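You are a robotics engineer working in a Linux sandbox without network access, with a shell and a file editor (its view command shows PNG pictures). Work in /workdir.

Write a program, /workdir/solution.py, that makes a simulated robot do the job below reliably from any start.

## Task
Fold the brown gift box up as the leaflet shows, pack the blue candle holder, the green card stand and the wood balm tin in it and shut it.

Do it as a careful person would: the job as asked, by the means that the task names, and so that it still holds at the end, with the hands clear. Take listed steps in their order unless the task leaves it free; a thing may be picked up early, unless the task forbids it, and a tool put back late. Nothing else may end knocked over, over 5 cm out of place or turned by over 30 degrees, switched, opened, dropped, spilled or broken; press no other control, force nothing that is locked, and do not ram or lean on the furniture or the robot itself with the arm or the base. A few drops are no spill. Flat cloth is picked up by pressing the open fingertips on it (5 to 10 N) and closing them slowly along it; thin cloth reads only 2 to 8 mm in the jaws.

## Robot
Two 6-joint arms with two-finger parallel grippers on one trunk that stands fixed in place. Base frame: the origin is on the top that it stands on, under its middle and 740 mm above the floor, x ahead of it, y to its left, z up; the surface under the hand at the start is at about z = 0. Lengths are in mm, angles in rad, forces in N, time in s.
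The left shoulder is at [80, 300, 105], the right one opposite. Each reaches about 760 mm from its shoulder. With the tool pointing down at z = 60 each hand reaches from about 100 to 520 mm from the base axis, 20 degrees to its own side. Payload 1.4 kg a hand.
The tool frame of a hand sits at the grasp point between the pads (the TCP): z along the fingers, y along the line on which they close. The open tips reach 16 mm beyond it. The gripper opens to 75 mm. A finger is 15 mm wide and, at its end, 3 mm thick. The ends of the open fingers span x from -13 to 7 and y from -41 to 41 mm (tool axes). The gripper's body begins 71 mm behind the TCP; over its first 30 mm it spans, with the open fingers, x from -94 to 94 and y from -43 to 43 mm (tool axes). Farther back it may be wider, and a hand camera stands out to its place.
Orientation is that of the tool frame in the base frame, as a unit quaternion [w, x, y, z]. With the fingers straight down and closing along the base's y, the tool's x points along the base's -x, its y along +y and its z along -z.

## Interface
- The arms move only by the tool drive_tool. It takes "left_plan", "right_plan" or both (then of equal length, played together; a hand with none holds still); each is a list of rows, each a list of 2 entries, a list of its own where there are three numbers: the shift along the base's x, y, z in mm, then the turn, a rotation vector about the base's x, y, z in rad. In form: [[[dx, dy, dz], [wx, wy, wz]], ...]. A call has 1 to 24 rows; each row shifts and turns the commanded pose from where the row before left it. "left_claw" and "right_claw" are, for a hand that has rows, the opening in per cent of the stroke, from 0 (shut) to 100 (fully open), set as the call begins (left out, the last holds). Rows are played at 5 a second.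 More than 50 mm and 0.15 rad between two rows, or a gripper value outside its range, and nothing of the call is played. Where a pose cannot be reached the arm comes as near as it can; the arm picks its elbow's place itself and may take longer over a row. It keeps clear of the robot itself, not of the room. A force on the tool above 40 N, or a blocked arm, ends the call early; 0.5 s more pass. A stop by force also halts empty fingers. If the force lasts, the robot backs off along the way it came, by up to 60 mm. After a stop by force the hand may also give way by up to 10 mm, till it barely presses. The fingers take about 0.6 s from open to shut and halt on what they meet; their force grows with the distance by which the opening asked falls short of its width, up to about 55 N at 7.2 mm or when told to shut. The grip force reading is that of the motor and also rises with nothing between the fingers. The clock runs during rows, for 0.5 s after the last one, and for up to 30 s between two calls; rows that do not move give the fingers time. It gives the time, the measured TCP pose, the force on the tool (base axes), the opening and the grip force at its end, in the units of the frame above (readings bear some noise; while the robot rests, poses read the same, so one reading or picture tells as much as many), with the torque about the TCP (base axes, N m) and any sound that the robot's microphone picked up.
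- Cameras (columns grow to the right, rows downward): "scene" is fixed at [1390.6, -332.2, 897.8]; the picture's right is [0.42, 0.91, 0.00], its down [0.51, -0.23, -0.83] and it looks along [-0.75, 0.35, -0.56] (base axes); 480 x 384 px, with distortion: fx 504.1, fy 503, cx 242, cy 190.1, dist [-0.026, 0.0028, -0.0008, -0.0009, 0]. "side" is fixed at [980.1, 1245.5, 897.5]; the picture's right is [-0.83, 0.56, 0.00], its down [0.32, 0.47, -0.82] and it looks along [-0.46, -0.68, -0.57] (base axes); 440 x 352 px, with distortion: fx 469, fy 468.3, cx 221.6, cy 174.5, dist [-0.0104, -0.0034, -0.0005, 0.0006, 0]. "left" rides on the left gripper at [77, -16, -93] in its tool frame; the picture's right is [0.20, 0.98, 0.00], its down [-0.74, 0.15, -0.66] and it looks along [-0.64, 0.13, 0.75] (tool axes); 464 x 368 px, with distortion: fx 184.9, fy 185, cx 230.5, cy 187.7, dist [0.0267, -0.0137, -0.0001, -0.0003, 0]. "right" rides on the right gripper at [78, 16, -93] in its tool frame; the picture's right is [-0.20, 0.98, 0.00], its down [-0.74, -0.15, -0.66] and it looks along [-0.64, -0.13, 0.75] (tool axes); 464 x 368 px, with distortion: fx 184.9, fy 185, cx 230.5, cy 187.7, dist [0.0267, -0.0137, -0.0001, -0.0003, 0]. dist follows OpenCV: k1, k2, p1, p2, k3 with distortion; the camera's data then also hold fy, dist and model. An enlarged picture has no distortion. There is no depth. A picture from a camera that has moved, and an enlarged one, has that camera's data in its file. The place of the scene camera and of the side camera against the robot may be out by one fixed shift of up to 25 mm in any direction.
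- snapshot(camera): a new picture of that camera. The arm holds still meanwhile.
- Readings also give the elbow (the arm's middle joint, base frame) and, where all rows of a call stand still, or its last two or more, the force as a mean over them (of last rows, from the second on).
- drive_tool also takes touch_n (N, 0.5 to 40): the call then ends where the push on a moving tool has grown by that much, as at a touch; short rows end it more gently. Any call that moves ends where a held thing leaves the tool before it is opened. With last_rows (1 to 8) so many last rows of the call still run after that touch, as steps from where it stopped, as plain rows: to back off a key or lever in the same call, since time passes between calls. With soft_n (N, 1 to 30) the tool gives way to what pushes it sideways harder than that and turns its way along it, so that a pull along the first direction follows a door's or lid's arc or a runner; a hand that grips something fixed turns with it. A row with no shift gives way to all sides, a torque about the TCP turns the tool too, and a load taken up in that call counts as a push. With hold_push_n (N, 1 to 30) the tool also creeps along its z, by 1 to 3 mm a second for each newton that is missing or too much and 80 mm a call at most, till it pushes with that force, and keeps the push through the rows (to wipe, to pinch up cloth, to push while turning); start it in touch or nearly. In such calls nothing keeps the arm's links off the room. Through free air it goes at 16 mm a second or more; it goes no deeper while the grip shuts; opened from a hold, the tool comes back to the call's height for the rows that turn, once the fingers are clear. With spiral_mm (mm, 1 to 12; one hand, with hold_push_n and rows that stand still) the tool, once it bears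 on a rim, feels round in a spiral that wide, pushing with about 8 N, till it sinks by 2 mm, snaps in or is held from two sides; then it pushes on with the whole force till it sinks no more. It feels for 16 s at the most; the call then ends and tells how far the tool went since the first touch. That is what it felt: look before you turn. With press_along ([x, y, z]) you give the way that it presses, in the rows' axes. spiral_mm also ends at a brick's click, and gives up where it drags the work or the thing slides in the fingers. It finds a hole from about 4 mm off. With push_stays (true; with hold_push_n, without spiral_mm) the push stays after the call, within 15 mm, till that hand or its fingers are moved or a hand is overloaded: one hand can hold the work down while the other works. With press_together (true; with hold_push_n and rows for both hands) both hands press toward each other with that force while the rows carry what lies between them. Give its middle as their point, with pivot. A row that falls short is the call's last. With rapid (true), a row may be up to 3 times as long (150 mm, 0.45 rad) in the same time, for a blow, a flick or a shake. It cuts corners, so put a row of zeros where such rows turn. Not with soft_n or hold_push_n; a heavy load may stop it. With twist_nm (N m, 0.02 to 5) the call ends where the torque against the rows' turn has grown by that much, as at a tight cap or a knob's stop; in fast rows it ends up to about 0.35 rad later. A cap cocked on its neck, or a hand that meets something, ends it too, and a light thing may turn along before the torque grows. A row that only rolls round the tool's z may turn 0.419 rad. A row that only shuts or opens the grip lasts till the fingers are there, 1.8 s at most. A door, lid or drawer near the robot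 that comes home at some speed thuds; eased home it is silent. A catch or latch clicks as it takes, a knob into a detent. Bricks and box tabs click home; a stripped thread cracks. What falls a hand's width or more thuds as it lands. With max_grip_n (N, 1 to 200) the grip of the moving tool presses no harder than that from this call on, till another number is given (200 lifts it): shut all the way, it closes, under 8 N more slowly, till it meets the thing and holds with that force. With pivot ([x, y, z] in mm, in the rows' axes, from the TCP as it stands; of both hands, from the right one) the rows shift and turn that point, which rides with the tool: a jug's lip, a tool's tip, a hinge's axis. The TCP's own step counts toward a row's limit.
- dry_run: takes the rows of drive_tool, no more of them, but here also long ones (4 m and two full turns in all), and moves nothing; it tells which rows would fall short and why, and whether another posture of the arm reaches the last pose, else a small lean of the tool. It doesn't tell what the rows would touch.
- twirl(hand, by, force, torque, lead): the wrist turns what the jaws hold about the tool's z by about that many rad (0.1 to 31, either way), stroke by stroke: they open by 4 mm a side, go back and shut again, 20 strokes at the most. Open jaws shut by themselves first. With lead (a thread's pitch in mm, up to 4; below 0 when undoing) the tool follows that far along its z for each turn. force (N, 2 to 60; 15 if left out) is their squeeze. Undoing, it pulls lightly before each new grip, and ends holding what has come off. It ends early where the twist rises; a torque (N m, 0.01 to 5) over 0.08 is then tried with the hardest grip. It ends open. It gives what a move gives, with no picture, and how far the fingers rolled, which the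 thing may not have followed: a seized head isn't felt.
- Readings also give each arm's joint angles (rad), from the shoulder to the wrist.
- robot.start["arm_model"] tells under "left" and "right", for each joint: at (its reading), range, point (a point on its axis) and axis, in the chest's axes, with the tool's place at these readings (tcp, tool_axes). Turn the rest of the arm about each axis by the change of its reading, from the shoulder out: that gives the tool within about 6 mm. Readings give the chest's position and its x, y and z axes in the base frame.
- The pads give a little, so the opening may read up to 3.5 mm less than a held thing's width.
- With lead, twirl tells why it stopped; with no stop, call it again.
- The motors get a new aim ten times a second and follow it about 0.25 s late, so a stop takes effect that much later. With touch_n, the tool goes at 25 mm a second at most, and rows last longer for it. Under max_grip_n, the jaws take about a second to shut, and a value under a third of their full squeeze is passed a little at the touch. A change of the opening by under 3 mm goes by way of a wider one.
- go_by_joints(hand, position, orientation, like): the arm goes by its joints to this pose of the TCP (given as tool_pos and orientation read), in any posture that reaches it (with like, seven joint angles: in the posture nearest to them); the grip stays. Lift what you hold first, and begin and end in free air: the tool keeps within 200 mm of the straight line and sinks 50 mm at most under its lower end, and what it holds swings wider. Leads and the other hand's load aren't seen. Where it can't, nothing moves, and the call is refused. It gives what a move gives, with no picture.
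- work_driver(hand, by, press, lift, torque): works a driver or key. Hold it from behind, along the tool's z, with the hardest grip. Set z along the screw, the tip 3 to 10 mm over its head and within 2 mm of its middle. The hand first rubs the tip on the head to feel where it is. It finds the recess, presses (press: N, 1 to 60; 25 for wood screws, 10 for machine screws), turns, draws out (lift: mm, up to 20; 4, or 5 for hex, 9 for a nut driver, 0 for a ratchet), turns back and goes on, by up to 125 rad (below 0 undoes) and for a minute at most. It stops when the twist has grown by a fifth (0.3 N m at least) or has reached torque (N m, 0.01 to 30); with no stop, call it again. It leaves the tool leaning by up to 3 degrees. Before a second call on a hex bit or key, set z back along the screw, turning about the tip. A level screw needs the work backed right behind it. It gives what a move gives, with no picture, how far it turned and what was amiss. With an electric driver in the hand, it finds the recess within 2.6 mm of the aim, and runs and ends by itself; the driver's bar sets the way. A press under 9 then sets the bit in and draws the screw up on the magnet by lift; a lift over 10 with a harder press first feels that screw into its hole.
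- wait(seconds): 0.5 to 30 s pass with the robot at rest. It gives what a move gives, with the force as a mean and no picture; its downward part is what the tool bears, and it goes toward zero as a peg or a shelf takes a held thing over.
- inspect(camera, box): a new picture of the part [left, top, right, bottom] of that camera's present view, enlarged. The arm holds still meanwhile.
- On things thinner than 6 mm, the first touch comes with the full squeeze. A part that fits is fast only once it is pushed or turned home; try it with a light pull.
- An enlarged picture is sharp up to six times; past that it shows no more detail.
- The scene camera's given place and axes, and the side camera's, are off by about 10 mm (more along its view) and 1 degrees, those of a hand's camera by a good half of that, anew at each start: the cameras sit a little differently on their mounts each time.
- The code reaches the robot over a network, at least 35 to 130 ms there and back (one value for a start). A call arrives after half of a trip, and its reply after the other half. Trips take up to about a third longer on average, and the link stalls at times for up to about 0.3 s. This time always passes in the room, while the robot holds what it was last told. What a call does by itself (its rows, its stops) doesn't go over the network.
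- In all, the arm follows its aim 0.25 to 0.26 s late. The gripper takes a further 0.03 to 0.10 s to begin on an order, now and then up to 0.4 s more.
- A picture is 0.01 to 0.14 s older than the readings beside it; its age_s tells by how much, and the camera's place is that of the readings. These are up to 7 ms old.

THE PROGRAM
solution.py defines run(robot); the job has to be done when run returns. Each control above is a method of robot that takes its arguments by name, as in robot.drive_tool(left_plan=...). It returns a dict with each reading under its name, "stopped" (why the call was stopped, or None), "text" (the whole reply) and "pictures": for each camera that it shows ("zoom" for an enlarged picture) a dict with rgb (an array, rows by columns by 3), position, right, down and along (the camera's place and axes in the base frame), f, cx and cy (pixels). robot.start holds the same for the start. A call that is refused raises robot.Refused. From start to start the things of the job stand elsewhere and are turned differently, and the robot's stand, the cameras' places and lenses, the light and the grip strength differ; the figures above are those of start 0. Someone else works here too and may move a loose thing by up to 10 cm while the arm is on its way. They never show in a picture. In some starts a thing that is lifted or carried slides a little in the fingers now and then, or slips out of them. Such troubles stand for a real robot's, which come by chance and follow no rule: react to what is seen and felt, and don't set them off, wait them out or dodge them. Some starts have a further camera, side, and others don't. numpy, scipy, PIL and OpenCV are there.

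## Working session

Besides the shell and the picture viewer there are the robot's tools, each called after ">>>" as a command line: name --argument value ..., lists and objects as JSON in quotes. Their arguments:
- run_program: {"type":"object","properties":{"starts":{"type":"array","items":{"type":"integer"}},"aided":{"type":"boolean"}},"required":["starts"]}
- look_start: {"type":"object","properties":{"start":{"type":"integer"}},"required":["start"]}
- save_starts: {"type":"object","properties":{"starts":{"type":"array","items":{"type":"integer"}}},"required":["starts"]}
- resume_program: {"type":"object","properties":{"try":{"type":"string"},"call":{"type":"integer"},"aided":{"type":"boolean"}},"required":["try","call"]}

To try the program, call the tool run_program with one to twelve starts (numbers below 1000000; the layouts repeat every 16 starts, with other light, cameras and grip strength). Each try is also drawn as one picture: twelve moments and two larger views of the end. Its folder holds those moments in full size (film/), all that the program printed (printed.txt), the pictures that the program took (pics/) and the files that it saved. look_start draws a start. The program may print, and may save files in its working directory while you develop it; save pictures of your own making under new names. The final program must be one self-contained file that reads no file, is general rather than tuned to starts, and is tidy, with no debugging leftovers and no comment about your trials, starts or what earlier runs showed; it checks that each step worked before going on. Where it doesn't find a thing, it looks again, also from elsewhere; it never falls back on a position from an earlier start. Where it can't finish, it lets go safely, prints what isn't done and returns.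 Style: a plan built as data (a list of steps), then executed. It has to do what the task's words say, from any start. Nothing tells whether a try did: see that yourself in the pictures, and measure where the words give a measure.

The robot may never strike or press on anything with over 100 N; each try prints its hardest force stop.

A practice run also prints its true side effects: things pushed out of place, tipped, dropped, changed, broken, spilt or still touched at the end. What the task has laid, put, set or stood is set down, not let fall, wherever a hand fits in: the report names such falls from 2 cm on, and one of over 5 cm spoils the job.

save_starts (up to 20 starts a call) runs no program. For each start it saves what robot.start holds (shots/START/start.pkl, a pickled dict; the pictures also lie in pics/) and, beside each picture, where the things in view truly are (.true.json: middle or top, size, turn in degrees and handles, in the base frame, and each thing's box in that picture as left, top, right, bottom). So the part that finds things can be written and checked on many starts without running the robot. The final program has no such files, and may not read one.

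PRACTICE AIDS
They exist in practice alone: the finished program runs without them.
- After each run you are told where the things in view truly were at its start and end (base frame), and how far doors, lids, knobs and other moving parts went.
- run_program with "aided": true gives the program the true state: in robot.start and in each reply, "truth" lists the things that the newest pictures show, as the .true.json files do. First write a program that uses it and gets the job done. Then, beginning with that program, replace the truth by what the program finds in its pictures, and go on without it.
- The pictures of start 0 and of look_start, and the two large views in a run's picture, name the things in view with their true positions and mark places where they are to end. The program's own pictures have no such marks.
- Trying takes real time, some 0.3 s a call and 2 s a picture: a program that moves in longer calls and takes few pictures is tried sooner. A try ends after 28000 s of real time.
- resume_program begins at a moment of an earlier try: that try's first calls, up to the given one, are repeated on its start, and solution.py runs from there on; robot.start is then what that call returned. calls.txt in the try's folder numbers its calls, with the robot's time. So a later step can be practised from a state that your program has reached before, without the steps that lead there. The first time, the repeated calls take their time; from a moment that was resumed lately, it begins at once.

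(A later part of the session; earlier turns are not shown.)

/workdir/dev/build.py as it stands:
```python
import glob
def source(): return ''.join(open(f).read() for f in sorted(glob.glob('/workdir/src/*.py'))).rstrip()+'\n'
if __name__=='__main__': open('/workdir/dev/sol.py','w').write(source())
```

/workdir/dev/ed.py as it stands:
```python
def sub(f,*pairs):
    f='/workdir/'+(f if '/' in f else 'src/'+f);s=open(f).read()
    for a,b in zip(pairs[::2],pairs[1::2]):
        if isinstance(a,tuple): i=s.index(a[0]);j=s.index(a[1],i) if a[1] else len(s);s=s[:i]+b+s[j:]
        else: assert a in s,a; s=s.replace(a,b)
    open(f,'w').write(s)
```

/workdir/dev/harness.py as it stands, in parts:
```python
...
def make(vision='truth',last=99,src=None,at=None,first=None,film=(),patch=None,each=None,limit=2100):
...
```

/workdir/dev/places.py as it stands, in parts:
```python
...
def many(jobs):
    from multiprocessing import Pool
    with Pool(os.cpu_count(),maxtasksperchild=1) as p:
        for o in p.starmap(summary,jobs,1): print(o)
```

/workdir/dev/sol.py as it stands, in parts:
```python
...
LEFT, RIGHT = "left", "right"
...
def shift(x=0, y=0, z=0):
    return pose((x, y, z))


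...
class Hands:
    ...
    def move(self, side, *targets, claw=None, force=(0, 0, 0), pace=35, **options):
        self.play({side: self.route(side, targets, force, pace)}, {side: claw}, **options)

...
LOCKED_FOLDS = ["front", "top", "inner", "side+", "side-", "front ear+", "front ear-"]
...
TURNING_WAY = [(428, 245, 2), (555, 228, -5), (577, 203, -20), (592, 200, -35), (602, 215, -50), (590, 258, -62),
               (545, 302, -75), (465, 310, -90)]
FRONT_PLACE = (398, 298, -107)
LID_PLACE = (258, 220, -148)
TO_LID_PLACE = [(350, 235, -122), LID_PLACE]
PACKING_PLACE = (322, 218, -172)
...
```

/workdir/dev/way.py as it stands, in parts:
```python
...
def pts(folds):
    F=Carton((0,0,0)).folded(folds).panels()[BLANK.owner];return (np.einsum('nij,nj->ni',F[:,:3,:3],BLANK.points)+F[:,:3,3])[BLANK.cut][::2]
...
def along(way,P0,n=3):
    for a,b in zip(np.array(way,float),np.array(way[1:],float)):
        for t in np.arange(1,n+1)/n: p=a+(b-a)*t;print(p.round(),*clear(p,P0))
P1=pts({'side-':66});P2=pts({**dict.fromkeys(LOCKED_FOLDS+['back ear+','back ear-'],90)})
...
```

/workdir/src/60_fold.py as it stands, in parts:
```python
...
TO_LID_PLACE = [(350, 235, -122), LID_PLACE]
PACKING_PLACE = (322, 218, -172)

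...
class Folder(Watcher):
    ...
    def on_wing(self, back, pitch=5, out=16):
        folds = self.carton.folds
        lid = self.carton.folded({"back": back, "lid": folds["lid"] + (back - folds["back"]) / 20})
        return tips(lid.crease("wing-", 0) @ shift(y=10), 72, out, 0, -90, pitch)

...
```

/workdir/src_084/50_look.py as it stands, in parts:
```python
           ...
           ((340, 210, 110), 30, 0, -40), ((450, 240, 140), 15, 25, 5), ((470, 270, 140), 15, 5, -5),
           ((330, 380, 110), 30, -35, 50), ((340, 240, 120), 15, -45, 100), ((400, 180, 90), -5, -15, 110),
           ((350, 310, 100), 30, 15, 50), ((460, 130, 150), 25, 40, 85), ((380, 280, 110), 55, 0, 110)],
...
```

```bash
cd /workdir && cat src/70_pack.py; cat dev/places.py
```

```text
# ---------------------------------------------------------------- packing and shutting

COVER = ["back", "lid", "flap", "wing+", "wing-"]
SEARCHED = [(340, -10), (330, 200), (250, -60), (450, 0), (460, 180)]


class Job(Folder):
    """Packs the folded box and shuts it."""

    def __init__(self, robot):
        super().__init__(robot)
        self.packed = set()
        self.barred = []  # grips on which a finger has met something
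        self.flush = False

    def over(self, x, y, heading, z, lean):
        """The left tool with its jaws across a heading, leant away from the shoulder along it."""
        return on_table(x, y, heading) @ shift(z=z) @ turn(Y, -lean) @ shift(-4, 0, 6) @ DOWN

    def find(self, thing, *expected):
        """Looks for a thing where it is expected, then all over the table."""
        for postures, (x, y) in product(LOOKOUTS[:2], [*expected, *SEARCHED]):
            postures = [(out + 12 * (y < 100), aside, roll) for out, aside, roll in postures]
            seen = sight(thing, self.views_of((x, y, 45), postures), (x, y), 180)
            if seen:
                return seen
        raise Trouble(f"the {thing.name} is not to be seen")

    def grips(self, thing, seen):
        """The places and headings at which the jaws can take a thing, the handiest first."""
        outward = bearing(np.array([seen.x, seen.y, 0]) - self.hands.arms[LEFT].points[0])
        turns = wrapped(seen.heading - outward + np.arange(0, 180, thing.period), 180)
        return [(seen.x, seen.y, outward + angle) for angle in sorted(turns, key=abs)]

    def lean_at(self, grip):
        return self.easiest([(20,), (30,), (38,), (45,)], lambda a: [self.over(*grip, z, a) for z in (19, 80)])[0]

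    def hover(self, thing, seen):
        """Brings the jaws over a thing and makes sure that it has not been moved; gives its neighbours too."""
        for _ in range(4):
            grip = self.grips(thing, seen)[0]
            self.hands.swing(LEFT, self.over(*grip, 95, self.lean_at(grip)), OPEN)
            views = [self.picture(LEFT)]
            around = {other: sight(other, views, grip[:2], 120) for other in THINGS}
            seen = around.pop(thing) or self.find(thing, grip[:2])
            if np.hypot(seen.x - grip[0], seen.y - grip[1]) < 12:
                return seen, {other: place[1:] for other, place in around.items() if place}
        raise Trouble(f"the {thing.name} does not stay in its place")

    def pack(self, thing, in_turn=True):
        """Sets a thing down on its spot in the box. A neighbour that leaves the fingers no room goes in first."""
        hands, opening = self.hands, thing.width + 20
        seen, neighbours = self.hover(thing, self.find(thing))

        def in_the_way(grip):
            fingers = list(product((-18, -4, 10), np.outer((-1, 1), (opening / 2, opening / 2 + 6)).flat, [0]))
            return [other for other, place in neighbours.items()
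                    if top_at(other, place, carry(on_table(*grip), fingers))[0].min() < 3]

        def drawbacks(grip):
            return len(in_the_way(grip)) + sum((np.abs(np.subtract(grip, old)) < 25).all() for old in self.barred)

        source = min(self.grips(thing, seen), key=drawbacks)
        first = set(in_the_way(source)) - self.packed
        if first and in_turn:
            self.pack(first.pop(), False)
        else:
            self.transfer(thing, source, opening)

    def transfer(self, thing, source, opening):
        hands, lean = self.hands, self.lean_at(source)
        goal = (*self.carton.at(*thing.spot, 0)[:2], self.carton.place[2] + 180)
        hands.swing(LEFT, self.over(*source, 70, lean), opening)
        hands.move(LEFT, self.over(*source, 19, lean), pace=15)
        if hands.lag(LEFT) > 7:
            self.barred.append(source)
            raise Trouble(f"a finger has come down on something by the {thing.name}")
        hands.grasp(LEFT, thing.name, thing.width - 5, thing.width + 3, 40)
        hands.move(LEFT, self.over(*source, 80, lean), self.over(*goal, 80, lean), carrying=True)
        hands.move(LEFT, self.over(*goal, 18, lean), pace=15)
        hands.claw(LEFT, thing.width + 10)
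        hands.move(LEFT, self.over(*goal, 90, lean))
        seen = self.find(thing, goal[:2])
        if np.hypot(seen.x - goal[0], seen.y - goal[1]) < 20:
            self.packed.add(thing)

    def hold_lid(self):
        """Raises the lid by one wing, and clamps it with the right jaws, which press the other wing flat."""
        hands = self.hands

        def fork(v, inside):
            lid = self.carton.crease("lid")
            return pointing(carry(lid, (86, -v, inside)), lid[:3, :3] @ (-sin(12), cos(12), 0), -lid[:3, 0])

        self.hold_wing(25)
        hold = inverse(self.carton.crease("lid")) @ hands.arms[LEFT].true_tool()
        arc = [pose(self.carton.way(-20 * (angle / 84) ** 3, 0, 0)) @ self.on_wing(angle, 25)
               for angle in stages(self.carton.folds["back"], 84, 5)]
        hands.move(LEFT, *arc, force=(0, 0, -1.5), carrying=True)
        # The creases' spring keeps the wall short of the hand's arc, and the box slides a little instead.
        self.carton.folds.update(back=67, lid=13)
        self.carton.place[:2] += (hands.arms[LEFT].true_tool() - self.carton.crease("lid") @ hold)[:2, 3]
        hands.swing(RIGHT, fork(175, 4), 40)
        self.glance()
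        hands.move(RIGHT, fork(104, 3))
        hands.move(RIGHT, fork(88, 4), fork(74, 9), fork(60, 9), pace=8)
        hands.move(RIGHT, fork(48, 5), claw=24, pace=4)
        hands.move(RIGHT, fork(46, 3), claw=0, pace=4)
        hands.grasp(RIGHT, "lid", 3, 9)
        self.carton.folds["wing+"] = 175
        hands.claw(LEFT, 28)
        hands.move(LEFT, hands.goals[LEFT] @ shift(z=-40))
        hands.move(LEFT, pose(self.carton.way(0, -28, 10)) @ hands.goals[LEFT], claw=0)

    def glance(self):
        """Measures the box and its raised lid from where the hands are."""
        match = self.fit_lid([self.picture(LEFT), self.picture(RIGHT)])
        if match.share > 0.4:
            self.carton = match.carton

    def measure_hold(self):
        """Where the right tool holds the lid. Its fingertips tell the lid's slant better than the pictures do."""
        self.glance()
        tool = self.hands.arms[RIGHT].true_tool()
        out, _, inside = carry(inverse(self.carton.crease("lid")) @ tool, TIP * Z)
        self.carton.folds["lid"] += np.degrees((inside - 0.75 * CARD) / out)
        return inverse(self.carton.crease("lid")) @ tool

    def fit_lid(self, views):
        return Match(views, self.carton, (1.5, 0.006), (8, 2), ("back", "lid", "wing+", "wing-"), (24, 12, 4, 2.5, 2))

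    def on_flap(self, lid, fold=114, off=0):
        flap = self.carton.folded({"back": 90, "lid": lid}).crease("flap", fold)
        return pointing(carry(flap, (np.interp(lid, (72, 79), (29, 22)), 0, -CARD / 2 - off)),
                        self.carton.way(-0.45, 0, -1), self.carton.way(0, -1, 0)) @ shift(y=3)

    def on_lid(self, lid, off=0):
        return pointing(carry(self.carton.folded({"back": 90}).crease("lid", lid), (120, 25, -CARD / 2 - off)),
                        self.carton.way(-0.2, 0, -1), self.carton.way(0, -1, 0))

    def touch_lid(self):
        """Takes the left fingertips from the tucked flap onto the lid."""
        clear = self.on_flap(79, 92, 7)
        self.hands.move(LEFT, clear, shift(z=40) @ clear, self.on_lid(79, 20))
        self.hands.move(LEFT, self.on_lid(79), force=(0, 0, -1), pace=6)
        self.carton.folds.update({"back": 90, "lid": 79, "flap": 90, "wing+": 104})

    def release_lid(self):
        """The right jaws leave low, so that the flattened wing unfolds inside the wall."""
        hands = self.hands
        opened = shift(z=10) @ hands.goals[RIGHT]
        hands.move(RIGHT, opened, opened, claw=32, pace=4, force=(0, 0, -1.5))
        for sunk, out in ((4, 15), (8, 30)):
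            hands.move(RIGHT, shift(z=-sunk) @ opened @ shift(z=-out), pace=8, force=(0, 0, -1.5))
        hands.move(RIGHT, opened @ shift(z=-70), pace=10)

    def square_wing(self):
        """The wing unfolds not quite to the wall; the right fingertips stroke it there by its front edge."""
        def at(out, v):
            lid = self.carton.folded({"back": 90}).crease("lid", 79)
            return pointing(carry(lid, (out, -v, 18)), self.carton.way(0, -1, -0.25), self.carton.way(-1, 0, 0), 5)

        for v in (69, 72):
            self.hands.move(RIGHT, at(147, 125), claw=0)
            self.glance()
            self.hands.move(RIGHT, at(146, 95))
            self.hands.move(RIGHT, at(146, v), pace=3)
            self.hands.move(RIGHT, at(130, v + 1), pace=3)
            self.hands.move(RIGHT, at(126, v + 10), at(124, v + 21), pace=3)
            self.hands.move(RIGHT, at(135, 125))

    def press_lid(self):
        """Presses the lid down for as long as it gives way."""
        hands = self.hands
        for lid in (83, 87, 90):
            if hands.lag(LEFT) < 4:
                hands.move(LEFT, self.on_lid(lid), force=(0, 0, -3 if lid < 90 else -7), pace=5)
        self.flush = hands.lag(LEFT) < 4
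        if self.flush:
            self.carton.folds["lid"] = 90
        hands.move(LEFT, shift(z=30) @ hands.goals[LEFT], pace=5)
        hands.rise(LEFT, 140)
        hands.park(RIGHT)

    def shut(self):
        """The right hand brings the lid down, while the left one tucks the free wing and the flap in."""
        hands = self.hands

        def at(lid, back=90):
            return self.carton.folded({"back": back, "lid": lid})

        def holding(lid, back=90):
            return shift(z=-1) @ at(lid, back).crease("lid") @ hold

        def on_wing(lid, fold=108, off=0):
            return pointing(carry(at(lid).crease("wing-", fold), (30, -10, -CARD / 2 - off)),
                            self.carton.way(-0.3, 0.4, -1), self.carton.way(0, 1, 0), 5)

        def tuck(on, lids, push):
            hands.play({LEFT: hands.route(LEFT, map(on, lids), self.carton.way(*push), 8),
                        RIGHT: hands.route(RIGHT, map(holding, lids), -self.carton.way(*push), 8)})

        self.hold_lid()
        hands.swing(LEFT, pose(self.carton.way(0, -22, 10)) @ on_wing(24, 55, 22))
        hold = self.measure_hold()
        start = np.array([self.carton.folds["lid"], self.carton.folds["back"]])
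        hands.move(RIGHT, *[holding(*start + part * ((24, 90) - start)) for part in stages(0, 1, 0.12)], carrying=True)
        self.carton = at(24)
        hold = self.measure_hold()
        hands.move(LEFT, on_wing(24, 35, 14), on_wing(24, 55, 8))
        tuck(on_wing, [24], (0, 2, 0))
        tuck(on_wing, stages(24, 52, 2.5), (0, 2, 0))
        hands.move(LEFT, on_wing(52, 70, 15), shift(z=90) @ on_wing(52, 70, 15))

        # A flap that lands on the front wall holds the right hand up; the lid is then raised for another go.
        for lid in (52, 76, 76):
            hands.move(RIGHT, *map(holding, stages(lid, 64, 4)), carrying=True)
            self.carton = at(64).folded({"wing-": 88})
            hold = self.measure_hold()
            hands.swing(LEFT, shift(z=50) @ self.on_flap(64, 45, 15))
            hands.move(LEFT, self.on_flap(64, 45, 8), self.on_flap(64, 75))
            tuck(self.on_flap, [64], (-2, 0, 0))
            tuck(self.on_flap, stages(64, 79, 2), (-2, 0, 0))
            if hands.lag(RIGHT) < 5:
                break
            hands.move(LEFT, self.on_flap(79, 75, 25), shift(z=70) @ self.on_flap(79, 75, 60))
        self.touch_lid()
        self.release_lid()
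        self.square_wing()
        self.press_lid()

    def tuck_flap(self):
        """Shuts a lid that stands ajar: the right hand presses it down while the left one tucks the flap."""
        hands, slant = self.hands, min(76, self.carton.folds["back"] + self.carton.folds["lid"] - 90)
        start = max(slant, 64)

        def pressing(lid, off=0):
            frame = self.carton.folded({"back": 90}).crease("lid", lid)
            return (pointing(carry(frame, (48, -55, -CARD / 2 - off)), self.carton.way(0.15, -1, -0.5), -Z, 5),
                    frame[:3, 2] * (0 if off else 4))

        hands.swing(RIGHT, pressing(slant, 45)[0], 0)
        hands.move(RIGHT, pressing(slant, 10))
        hands.move(RIGHT, *map(pressing, stages(slant, start, 3)), pace=5)
        hands.swing(LEFT, shift(z=50) @ self.on_flap(start, 55, 15), 0)
        hands.move(LEFT, self.on_flap(start, 55, 8), self.on_flap(start, 85))
        hands.move(LEFT, self.on_flap(start), force=self.carton.way(-2.5, 0, 0), pace=4)
        hands.play({LEFT: hands.route(LEFT, map(self.on_flap, stages(start, 80, 2)), self.carton.way(-2.5, 0, 0), 8),
                    RIGHT: hands.route(RIGHT, map(pressing, stages(start, 80, 2) + 3), pace=8)})
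        self.touch_lid()
        hands.move(RIGHT, pressing(80, 45))
        self.press_lid()
"""summary of offline clearances for given places: summary(first,last,front,lid,packing)"""
import os; os.environ['OMP_NUM_THREADS']=os.environ['OPENBLAS_NUM_THREADS']='1'
import sys; sys.path[:0]=['/workdir/dev']
from fake import *
import fake,way
def items(a):
    o=[]
    for k,l in LAY.items():
        q=carry(inverse(on_table(*l['tray'])),a[:,:3])
        for h in((75,135,12),(48,20,25),(25,110,25)): d=np.linalg.norm(q-np.clip(q,np.negative(h),h),axis=1)-a[:,3];o.append((d.min(),PART[int(a[d.argmin(),4])]+f' L{k}'))
    return min(o)
class F2(Fake):
    def drive_tool(s,**k):
        w=[f for f in where().split() if not f.startswith(('swing','views_of'))];w=f'{s.step}'+(w[0] if s.fine==0 else ' '.join(w[:s.fine]));w=w.split(':')[0][:7] if not s.fine else w
        def note(kind,v,extra=''):
            if s.on and v<s.log.get((kind,w),(1e9,))[0]: s.log[kind,w]=(v,extra)
        for h,a in s.A.items():
            if h+'_claw' in k: a.opening=s.r[h+'_opening']=k[h+'_claw']*.75
        for i in range(len(k.get('left_plan') or k['right_plan'])):
            for h,a in s.A.items():
                if h+'_plan' in k:
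                    a.joints=a.solve(advance(a.forward(a.joints),np.ravel(k[h+'_plan'][i])),a.joints)
                    r=np.degrees(np.minimum(a.joints-a.limits[:,0],a.limits[:,1]-a.joints));note('room',r.min(),f'{h[0]}{r.argmin()}')
            b=[balls(a) for a in s.A.values()];note('gap',gap(*b)[0]);note('leaf',*leaflet(b[0]));note('item',*items(np.vstack(b))) if s.step<21 else 0
        for h,a in s.A.items():
            T=a.forward(a.joints);s.r[h+'_tool_pos']=T[:3,3];s.r[h+'_orientation']=np.roll(Rotation.from_matrix(T[:3,:3]).as_quat(),1);s.r[h+'_joint angles']=np.insert(a.joints,2,0)
            d=difference(T,s.job.hands.goals[h])
            if h+'_plan' in k and np.linalg.norm(d[:3])<8 and len(k[h+'_plan'])<24 and T[2,3]<62: note('lean',-np.degrees(np.linalg.norm(d[3:])),h[0])
        return s.wait()
def summary(first,last,front=None,lid=None,packing=None,n=4,fine=0,lim=dict(leaf=12,gap=-9,room=3,lean=-2,item=14)):
    R=F2(n);R.log={};R.fine=fine;R.on=0;R.step=0;T=truth(n);b=T['brown gift box']
    if front: sol.FRONT_PLACE=front
    if lid: sol.TO_LID_PLACE[-1]=lid
    if packing: sol.PACKING_PLACE=packing
    M=lambda c:type('M',(),dict(carton=c,share=1))
    class J(Job):
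        def picture(s,h): pass
        def learn(s,v): return Carton([*b['centre'][:2],b['yaw']-90])
        def fit(s,v,n=0): return M(s.carton)
        fit_lid=fit
    sol.overlaid=lambda v,c:[c.at(-320,18,3)]*9*(n==3);sol.locate=lambda v,c:M(c);sol.sight=lambda t,*a:Sighting(1,*T[t.name]['centre'][:2],T[t.name].get('yaw',0))
    j=R.job=J(R);j.hands.grasp=lambda h,*a:j.hands.claw(h,0);err=''
    if first:
        j.hands.park(RIGHT);j.carton=j.learn(0) if first<4 else Carton(sol.FRONT_PLACE if first<17 else sol.TO_LID_PLACE[-1] if first<21 else sol.PACKING_PLACE);f=j.carton.folds;f['side-']=68*(first>1)
        if first>15: f.update(dict.fromkeys(LOCKED_FOLDS+['back ear+','back ear-'],90))
        if first>19: f.update({'wing+':70,'wing-':70,'flap':70})
        if first>20: f['back']=21
        j.look()
    R.on=1
    for i in range(first,last):
        st=PLAN[i]._replace(place=None) if first>3 else PLAN[i];R.step=i
        if 'square' in st.what: j.carton.folds[st.watched[0]]=65
        if 'lid shut' in st.what: j.carton.folds.update(back=84,lid=65)
        if 'free' in st.what and j.overlap is None: continue
        try: sol.attempt(j,st)
        except Trouble as e: err+=f' !{i}'
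        if 'crease' in st.what: j.carton.folds[st.watched[0]]=70
    return f'{n if first<4 else ""} {front or ""} {lid or ""} {packing or ""}{err}'+''.join(f'\n   {kind}: '+o for kind in lim for o in [', '.join(f'{w} {v:.0f} {e}' for (k,w),(v,e) in R.log.items() if k==kind and v<lim[kind])] if o)
def many(jobs):
    from multiprocessing import Pool
    with Pool(os.cpu_count(),maxtasksperchild=1) as p:
        for o in p.starmap(summary,jobs,1): print(o)
```

```bash
cd /workdir && nproc && python3 dev/build.py && time python3 -c "
import sys;sys.path.insert(0,'dev')
from places import *
many([(0,1,None,None,None,9,2),(20,26,None,None,None,9,2),(20,26,None,None,(335,212,-174),9,2)])" 2>&1 | tail -30; cat dev/body.py | head -60
```

```text
2
9   
   leaf: 0survey:885 4 body L9[257 414 156]
   
   leaf: 20raise_back:1312 hold_wing:1301 2 upper L11[148 350 270], 20raise_back:1312 hold_wing:1302 2 upper L11[150 350 269], 20raise_back:1312 hold_wing:1303 3 upper L11[156 350 266], 20raise_back:1312 hold_wing:1306 5 upper L11, 24shut:1528 hold_lid:1438 0 wrist L11[205 382 230], 24shut:1529 3 wrist L11[207 381 233], 24shut:1537 tuck:1525 9 body L11, 24shut:1538 -14 body L9[246 431 144]
   lean: 20raise_back:1312 hold_wing:1306 -6 l
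   (335, 212, -174)
   leaf: 20raise_back:1312 hold_wing:1301 2 upper L11[148 350 270], 20raise_back:1312 hold_wing:1302 2 upper L11[150 350 269], 20raise_back:1312 hold_wing:1303 3 upper L11[156 350 266], 20raise_back:1312 hold_wing:1306 6 upper L11, 24shut:1538 4 body L9[267 427 143]
   lean: 20raise_back:1312 hold_wing:1306 -7 l
from sol import *
def balls(arm,joints=None):
    T,P,A=arm.chain(arm.joints if joints is None else joints);t=lambda *p:carry(T,p);s=-1 if arm.side==LEFT else 1;o=[]
    def seg(n,a,b,r): o.extend((*(a+(b-a)*k),r,n) for k in np.linspace(0,1,int(np.linalg.norm(b-a)/12)+2))
    up=cross(unit(P[3]-P[2]),A[2])
    seg(0,P[0],P[1],42);seg(1,P[1],P[2],36);seg(2,P[2]+50*up,P[3],34);seg(3,P[3],t(0,0,-167),34);seg(4,t(0,0,-167),P[4],33);seg(5,t(0,0,-167),t(0,0,-95),31)
    for y in(-25,25): seg(6,t(-76,y,-88),t(40,y,-88),18)
    seg(7,t(20,0,-115),t(100,20*s,-118),9);seg(7,t(99,20*s,-118),t(100,20*s,-118),20)
    for y in(-1,1):
        for x in(0,-40,-80): seg(8,t(-2,y*arm.opening/2,11),t(x,y*arm.opening/2,-60),6)
    return np.array(o)
PART='base upper fore wrist motor column body stalk finger'.split()
def gap(a,b):
    d=np.linalg.norm(a[:,None,:3]-b[:,:3],axis=2)-a[:,None,3]-b[:,3];i,j=np.unravel_index(d.argmin(),d.shape);return d.min(),PART[int(a[i,4])],PART[int(b[j,4])]
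import pickle
LAY=pickle.load(open('/workdir/dev/layouts.pkl','rb'))
SHEETS={k:inverse(on_table(*l['leaf'][:2],l['leaf'][2]-90)@shift(96.5)@turn(Y,-28)) for k,l in LAY.items()}
def leaflet(a):
    o=[]
    for k,F in SHEETS.items():
        q=carry(F,a[:,:3]);d=np.linalg.norm(q-np.clip(q,(0,-210,0),(0,210,300)),axis=1)-a[:,3];o.append((d.min(),PART[int(a[d.argmin(),4])]+f' L{k}'+(str(a[d.argmin(),:3].round().astype(int)) if d.min()<5 else '')))
    return min(o)
real	0m10.286s
user	0m16.422s
sys	0m0.976s
```

```bash
cd /workdir && python3 - <<'E'
import sys;sys.path.insert(0,'dev')
from ed import sub
sub('src/50_look.py','((330, 380, 110), 30, -35, 50)','((348, 368, 110), 30, -35, 50)')
sub('src/60_fold.py','PACKING_PLACE = (322, 218, -172)','PACKING_PLACE = (332, 213, -173)')
sub('src/70_pack.py','hands.move(LEFT, on_wing(52, 70, 15), shift(z=90) @ on_wing(52, 70, 15))','hands.move(LEFT, on_wing(52, 78, 11), shift(z=90) @ on_wing(52, 70, 15))')
E
python3 dev/build.py && cat dev/way.py && time python3 -c "
import sys;sys.path.insert(0,'dev')
from places import *
many([(20,26,None,None,None,9,2)]+[(0,5,None,None,None,n,0) for n in range(16)])" 2>&1 | tail -70
```

```text
import sys,pickle; sys.path.insert(0,'/workdir/dev')
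from sol import *
L=pickle.load(open('/workdir/dev/layouts.pkl','rb'))
def pts(folds):
    F=Carton((0,0,0)).folded(folds).panels()[BLANK.owner];return (np.einsum('nij,nj->ni',F[:,:3,:3],BLANK.points)+F[:,:3,3])[BLANK.cut][::2]
def box(P,place,a,b):
    q=np.abs(carry(inverse(on_table(*place)),P)[:,:2])-(a,b);return (np.linalg.norm(np.maximum(q,0),axis=1)+np.minimum(q.max(1),0)).min()
def clear(place,P0):
    P=carry(on_table(*place),P0)
    return min((round(box(P,l['leaf'],210,96.5)),k) for k,l in L.items()),min((round(box(P,l['tray'],75,135)),k) for k,l in L.items()),round(np.linalg.norm(P[:,:2]-(60,300),axis=1).min()-50)
def along(way,P0,n=3):
    for a,b in zip(np.array(way,float),np.array(way[1:],float)):
        for t in np.arange(1,n+1)/n: p=a+(b-a)*t;print(p.round(),*clear(p,P0))
P1=pts({'side-':66});P2=pts({**dict.fromkeys(LOCKED_FOLDS+['back ear+','back ear-'],90)})
if __name__=='__main__':
    for th in (0,-10,-20,-30,-40,-50,-60,-70,-80,-90,-103):
        best=max(((min(c[0][0],c[1][0]),-x,y,c) for x in (560,575) for y in range(150,330,6) for c in [clear((x,y,th),P1)]))
        print(th,best)
    along(TO_FRONT_PLACE,P1,1);along([FRONT_PLACE]+TO_LID_PLACE,P2)
    S=pickle.load(open('/workdir/shots/0/start.pkl','rb'));cv2.imwrite('/tmp/a.png',0*np.zeros((2,2)))
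    v=View(S['pictures']['scene']);g=np.mgrid[900:-400:-2,-200:800:2];p=v.pixels(np.dstack([g[1],g[0],0*g[0]]).reshape(-1,3).astype(float)).reshape(650,500,2).astype(np.float32)
    im=cv2.remap(np.asarray(S['pictures']['scene']['rgb'])[...,::-1].copy(),p[...,0],p[...,1],1)
    for x in range(0,800,100): cv2.line(im,((x+200)//2,0),((x+200)//2,650),(0,255,255),1) if x in(0,300,600) else 0
    cv2.imwrite('/tmp/a.png',im)
   
   leaf: 20raise_back:1312 hold_wing:1301 2 upper L11[148 350 270], 20raise_back:1312 hold_wing:1302 2 upper L11[150 350 269], 20raise_back:1312 hold_wing:1303 3 upper L11[156 350 266], 20raise_back:1312 hold_wing:1306 6 upper L11, 24shut:1528 hold_lid:1438 11 wrist L9, 24shut:1538 -4 body L9[258 419 140]
   lean: 20raise_back:1312 hold_wing:1306 -6 l
0   
1   
   item: 1crease 12 finger L1
2   
3   
   leaf: 0survey -15 stalk L9[180 413 253], 0look 4 stalk L9[201 399 254], 2draw_o -16 upper L11[156 371 272]
4   
5   
6   
   leaf: 0survey 6 stalk L9
7   
8   
9   
10   
11   
12   
   leaf: 0survey 7 stalk L9
13   
14   
15   
real	0m38.838s
user	1m9.871s
sys	0m3.046s
```

```bash
cd /workdir && python3 -c "
import sys;sys.path.insert(0,'dev')
from way import *
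along(TURNING_WAY+[FRONT_PLACE],P1,2);print();along([FRONT_PLACE]+TO_LID_PLACE,P2);print()
P3=pts({**dict.fromkeys(LOCKED_FOLDS+['back ear+','back ear-'],90),'wing+':70,'wing-':70,'flap':70})
along([LID_PLACE,PACKING_PLACE],P3)
"; cat dev/harness.py; cat e; cat dev/over.py
cat > solution.py <<'E'
import sys; sys.path.insert(0,'/workdir/dev')
from harness import *
run=make(vision='real',limit=3300)
E
```

```text
[492. 236.  -2.] (28, 1) (48, 1) 60
[555. 228.  -5.] (31, 7) (51, 9) 127
[566. 216. -12.] (45, 7) (39, 9) 140
[577. 203. -20.] (24, 7) (29, 9) 147
[584. 202. -28.] (28, 9) (28, 9) 159
[592. 200. -35.] (36, 9) (27, 9) 184
[597. 208. -42.] (33, 7) (31, 9) 214
[602. 215. -50.] (31, 9) (31, 9) 234
[596. 236. -56.] (49, 9) (31, 9) 251
[590. 258. -62.] (43, 9) (28, 9) 276
[568. 280. -68.] (46, 9) (17, 9) 292
[545. 302. -75.] (52, 9) (33, 9) 301
[505. 306. -82.] (45, 9) (47, 9) 287
[465. 310. -90.] (32, 9) (52, 9) 250
[432. 304. -98.] (28, 9) (44, 9) 212
[ 398.  298. -107.] (13, 9) (30, 1) 170

[ 382.  277. -112.] (24, 9) (101, 1) 170
[ 366.  256. -117.] (23, 9) (76, 1) 155
[ 350.  235. -122.] (23, 9) (51, 1) 143
[ 319.  230. -131.] (23, 9) (42, 1) 108
[ 289.  225. -139.] (25, 9) (35, 1) 76
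[ 258.  220. -148.] (32, 9) (31, 1) 46

[ 283.  218. -156.] (76, 7) (33, 1) 69
[ 307.  215. -165.] (95, 7) (37, 1) 98
[ 332.  213. -173.] (100, 1) (44, 1) 132
"""development harness: run = make(...).  out.txt: a line an attempt; trace.txt: a line a call; data.pkl: pictures + truth; state.pkl: for resume"""
import os; os.environ['OMP_NUM_THREADS']=os.environ['OPENBLAS_NUM_THREADS']='1'
import sys,pickle,traceback,time,shutil,copy
import sol
from sol import *
from spy import SH
cv2.setNumThreads(1)
I=lambda v:' '.join('%.0f'%x for x in v)
def short(k): return k.replace('front ear','fe').replace('back ear','be').replace('side','s').replace('wing','w')
def where(n=2): return ' '.join([f'{f.name}:{f.lineno}' for f in traceback.extract_stack() if f.filename.endswith('sol.py') and f.name not in('execute','attempt','<lambda>','play','drive','call','move','swing','claw','wait')][:n])
def stream(path):
    with open(path,'rb') as f:
        while True:
            try: yield pickle.load(f)
            except EOFError: return
class Spy:
    def __init__(s,robot):
        s.r=robot;s.start=robot.start;s.Refused=robot.Refused;s.f=open('out.txt','w');s.tr=open('trace.txt','w');s.job=None;s.t=0;s.n=0
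        s.folds={};s.place=None;s.tilt=0;s.things={};s.shown={};s.note(robot.start);s.G=np.eye(4)
    def p(s,*a): print(*a,file=s.f,flush=True);print('#',*a,file=s.tr,flush=True)
    def note(s,r):
        s.fresh=set()
        for t in r.get('truth') or []:
            s.things[t['name']]=t;k=SH.get(t['name'][15:])
            if 'moves' in t and k: s.folds[k]=t['now'];s.fresh.add(k)
            if t['name']=='brown gift box': s.place=np.array([*t['centre'][:2],wrapped(t['yaw']-90)]);s.tilt=t['tilt']
    def state(s,shown,tol=1.5):
        if s.place is None: return ''
        ch={k:v for k,v in sorted(s.folds.items()) if abs(v-shown.get(k,0))>tol};shown.update(ch)
        return f"| {I(s.place)}{' t%d'%s.tilt if s.tilt else ''} "+' '.join(f'{short(k)}={v:.0f}' for k,v in ch.items())
    def truth(s):
        if s.place is None: return None
        F=s.G@on_table(*s.place);return Carton([*F[:2,3],bearing(F[:,0])]).folded(s.folds)
    def __getattr__(s,n):
        def f(**k):
            r=getattr(s.r,n)(**k);s.n+=1;s.note(r);s.t=r.get('t',s.t)
            if r.get('pictures'): s.pic=list(r['pictures'].values())[0]
            return r
        return f
def pack(p): return {**p,'rgb':cv2.imencode('.png',np.asarray(p['rgb']))[1]}
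def unpack(p): return {**p,'rgb':cv2.imdecode(p['rgb'],1)}
def make(vision='truth',last=99,src=None,at=None,first=None,film=(),patch=None,each=None,limit=2100):
    def run(robot):
        g=Spy(robot);t0=time.time();shutil.copy(sol.__file__,'sol_used.py');data=open('data.pkl','wb');states=open('state.pkl','wb');shots=open('film.pkl','wb');shown={};cams={}
        def dump(f,x): pickle.dump(x,f);f.flush()
        def zoom(tag):
            for cam in('scene','side'):
                try:
                    if cam not in cams: cams[cam]=View(robot.snapshot(camera=cam)['pictures'][cam]);g.n+=1
                except robot.Refused: continue
                v=cams[cam];p=g.truth().at(-20,0,50);(x,y),(H,W)=v.pixels(p),v.rgb.shape[:2];a=min(210*v.focal[0]/np.linalg.norm(p-v.frame[:3,3]),W/2-1);b=a*H/W;x=np.clip(x,a,W-a);y=np.clip(y,b,H-b)
                g.inspect(camera=cam,box=[int(round(q)) for q in(x-a,y-b,x+a,y+b)]);dump(shots,(tag,cam,pack(g.pic)))
        def call(H,control,**k):
            r=Hands.call(H,control,**k)
            if time.time()-t0>limit or g.tilt>40 or g.things.get('red t-shirt',{'centre':[-99]})['centre'][0]>40: raise RuntimeError('guard')
            if control!='wait':
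                o=f'{g.n} {g.t:.0f} {where()}';M=(j.carton.frame if j.carton else np.eye(4))[:3,:3].T
                for h,A in H.arms.items():
                    if h+'_plan' in k or 'hand' in k: o+=f" {h[0].upper()} {I(M@(carry(A.true_tool(),16*Z)-carry(H.goals[h],16*Z)))} F {I(M@A.force)} o{A.opening:.0f}"
                bad=[l[:110] for l in r['text'].split('\n') if 'out of reach' in l or l.startswith('stopped') or 'heard' in l]
                print(o,g.state(g.shown),*bad,file=g.tr,flush=True)
                if bad and 'click' not in bad[0]: g.p('  !!',g.n,where(),*[b.replace('out of reach, approached as far as the arm can','') for b in bad])
                if 'pull' in where(3): g.p('  draw',o[:90],g.state({}) [:22],g.things.get('red t-shirt',{}).get('centre'))
                if any(f in where(3) for f in film) and 'look' not in where(3): zoom(f'{g.n} {where(1)}')
            return r
        class H2(Hands): pass
        H2.call=call
        def diff(c):
            t=g.truth()
            if t is None: return ''
            e=c.place-t.place;e[2]=wrapped(e[2]);bad={short(k):round(c.folds[k]-t.folds[k]) for k in t.folds if abs(c.folds[k]-t.folds[k])>7}
            return f' ERR {I(e)} {bad}' if np.abs(e/[3.5,3.5,1.6]).max()>1 or bad else ''
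        class J(Job):
            def picture(s,side,*a):
                v=Job.picture(s,side,*a);v.raw=(side,pack(g.pic),v.joints,{h:(A.joints,A.opening) for h,A in s.hands.arms.items()});return v
            def log(s,kind,views,*a): dump(data,dict(kind=kind,where=where(),n=g.n,step=s.step,args=a,views=[v.raw for v in views],prior=copy.deepcopy(s.carton),truth=g.truth(),G=g.G,things={k:t for k,t in g.things.items() if 'gift' not in k},arms=s.hands.arms))
            def learn(s,views):
                s.log('learn',views);t=g.truth()
                if vision=='truth':
                    M=[Match([v],t,camera=(12,.04)) for v in views];c=calibrate(list(s.hands.arms.values()),[(v,m) for v,m in zip(views,M) if m.share>.55],t);g.p('shares',I([100*m.share for m in M]))
                else: c=Job.learn(s,views)
                if t is not None:
                    g.p('gauge',(c.place-t.place).round(1))
                    if np.abs(c.place-t.place).max()<15: g.G=on_table(*c.place[:2],(c.place[2]+t.place[2])/2)@inverse(t.frame)
                return c
            def fit(s,views,names,*a):
                s.log('fit',views,names,*a)
                if vision=='truth': return type('M',(),dict(carton=g.truth(),share=1))
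                m=Job.fit(s,views,names,*a)
                if m.share<.58: g.p(f'  share {g.n} {m.share:.2f} {m.count}',diff(m.carton))
                return m
            def fit_lid(s,views):
                s.log('fit',views,());m=Job.fit_lid(s,views)
                if m.share<.5 or diff(m.carton): g.p(f'  glance {g.n} {m.share:.2f} {m.count}',diff(m.carton))
                return m
        def sight2(thing,views,*a):
            j.log('find',views,thing.name,*a);s=sight(thing,views,*a);t=g.things.get(thing.name)
            if t:
                p=carry(g.G,t['centre'])
                if (not s and len(views)>1) or s and (s.score<.66 or np.hypot(s.x-p[0],s.y-p[1])>6): g.p('  sight',g.n,thing.name,len(views),I(p),s and f'{s.score:.2f} {I([s.x-p[0],s.y-p[1]])}')
            elif not s: g.p('  not seen',g.n,thing.name)
            return s
        sol.sight=sight2
        if src:
            st=[e for e in stream(f'/workdir/runs/{src}/state.pkl') if e['n']==at][0];j=J.__new__(J);vars(j).update(st['job']);j.hands=H2.__new__(H2);vars(j.hands).update(st['hands'],robot=g)
            g.G,g.n,g.folds,g.things=st['G'],at,{**st['folds'],**g.folds},{**st['things'],**g.things};start=st['index'] if first is None else first;shown.update(g.folds)
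        else: j=J(g);j.hands.__class__=H2;start=0
        if patch: patch(j,g)
        real=sol.attempt
        def attempt(job,step):
            job.step=i=[id(x) for x in PLAN].index(id(step));c=time.process_time()
            if each: each(job,step,g)
            try: return real(job,step)
            finally:
                k=job.carton
                g.p(f'{i} {step.what[:22]} n{g.n} t{g.t:.0f} c{time.process_time()-c:.0f}',g.state(shown)+diff(k) if g.place is not None and k else k and f"{I(k.place)} "+' '.join(f'{short(n)}={k.folds[n]:.0f}' for n in step.watched))
                dump(states,dict(n=g.n,index=i,G=g.G,folds=g.folds,things=g.things,job={a:b for a,b in vars(job).items() if a!='hands'},hands={a:b for a,b in vars(job.hands).items() if a!='robot'}))
        sol.attempt=attempt;sol.print=lambda *a:g.p('  >',*[str(x)[:120] for x in a])
        try:
            left=execute(j,PLAN[:last],start);g.p('LEFT UNDONE '+left[0].what if left else 'DONE')
        except Exception:
            e=traceback.format_exc().split('\n');g.p(*[l[-45:] for l in e if 'File' in l][2:],e[-2])
        g.p('real',round(time.time()-t0),'cpu',round(time.process_time()))
    return run
#!/bin/bash
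# only the exceptions of a run
cd /workdir; n=${1:-$(ls -d runs/* | tail -1 | cut -c6-8)}; for d in runs/${n}*; do echo "== $d steps: $(grep -oE '^[0-9]+ ' $d/out.txt | uniq -c | awk '{printf "%s ", ($1>1?$2"x"$1:$2)}')"; grep -E "^ |ERR|^[A-Zr]" $d/out.txt | grep -vE "ERR -?[0-3] -?[0-3] -?[012] .'(flap|fe.)': -?([0-9]|1[0-2]).$" | grep -v "^  draw\|sight .* 1 .*None" | grep -v "held thing left.*measured\|  > .*stopped" | sed -E 's/^([0-9]+) ([a-z]+) .* (n[0-9]+) t[0-9]+ c[0-9]+ /\1 \2 \3 /; s/stopped in row [0-9]+ //; s/the force on the tool passed its limit at//; s/\(the reading.*//; s/; *the tool backed.*//' | cut -c1-150; done; true
import glob,cv2,numpy as np,sys
tiles=[]
for d in sum([sorted(glob.glob(f'runs/{r}*')) for r in sys.argv[1:]],[]):
    fs=sorted(glob.glob(f'{d}/film/*.png'));a=cv2.imread(fs[0],0);b=cv2.imread(fs[-1],0);H,W=a.shape
    im=cv2.resize(np.dstack([a,a,b])[H//8:,W//6:],(290,244),interpolation=cv2.INTER_AREA);cv2.putText(im,d[5:]+' L%d'%(int(d.split('start')[1])%16),(4,14),0,.45,(0,255,255),1);tiles.append(im)
n=min(5,len(tiles))
while len(tiles)%n: tiles.append(tiles[0]*0)
cv2.imwrite('/tmp/ends.png',np.vstack([np.hstack(tiles[i:i+n]) for i in range(0,len(tiles),n)]))
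```

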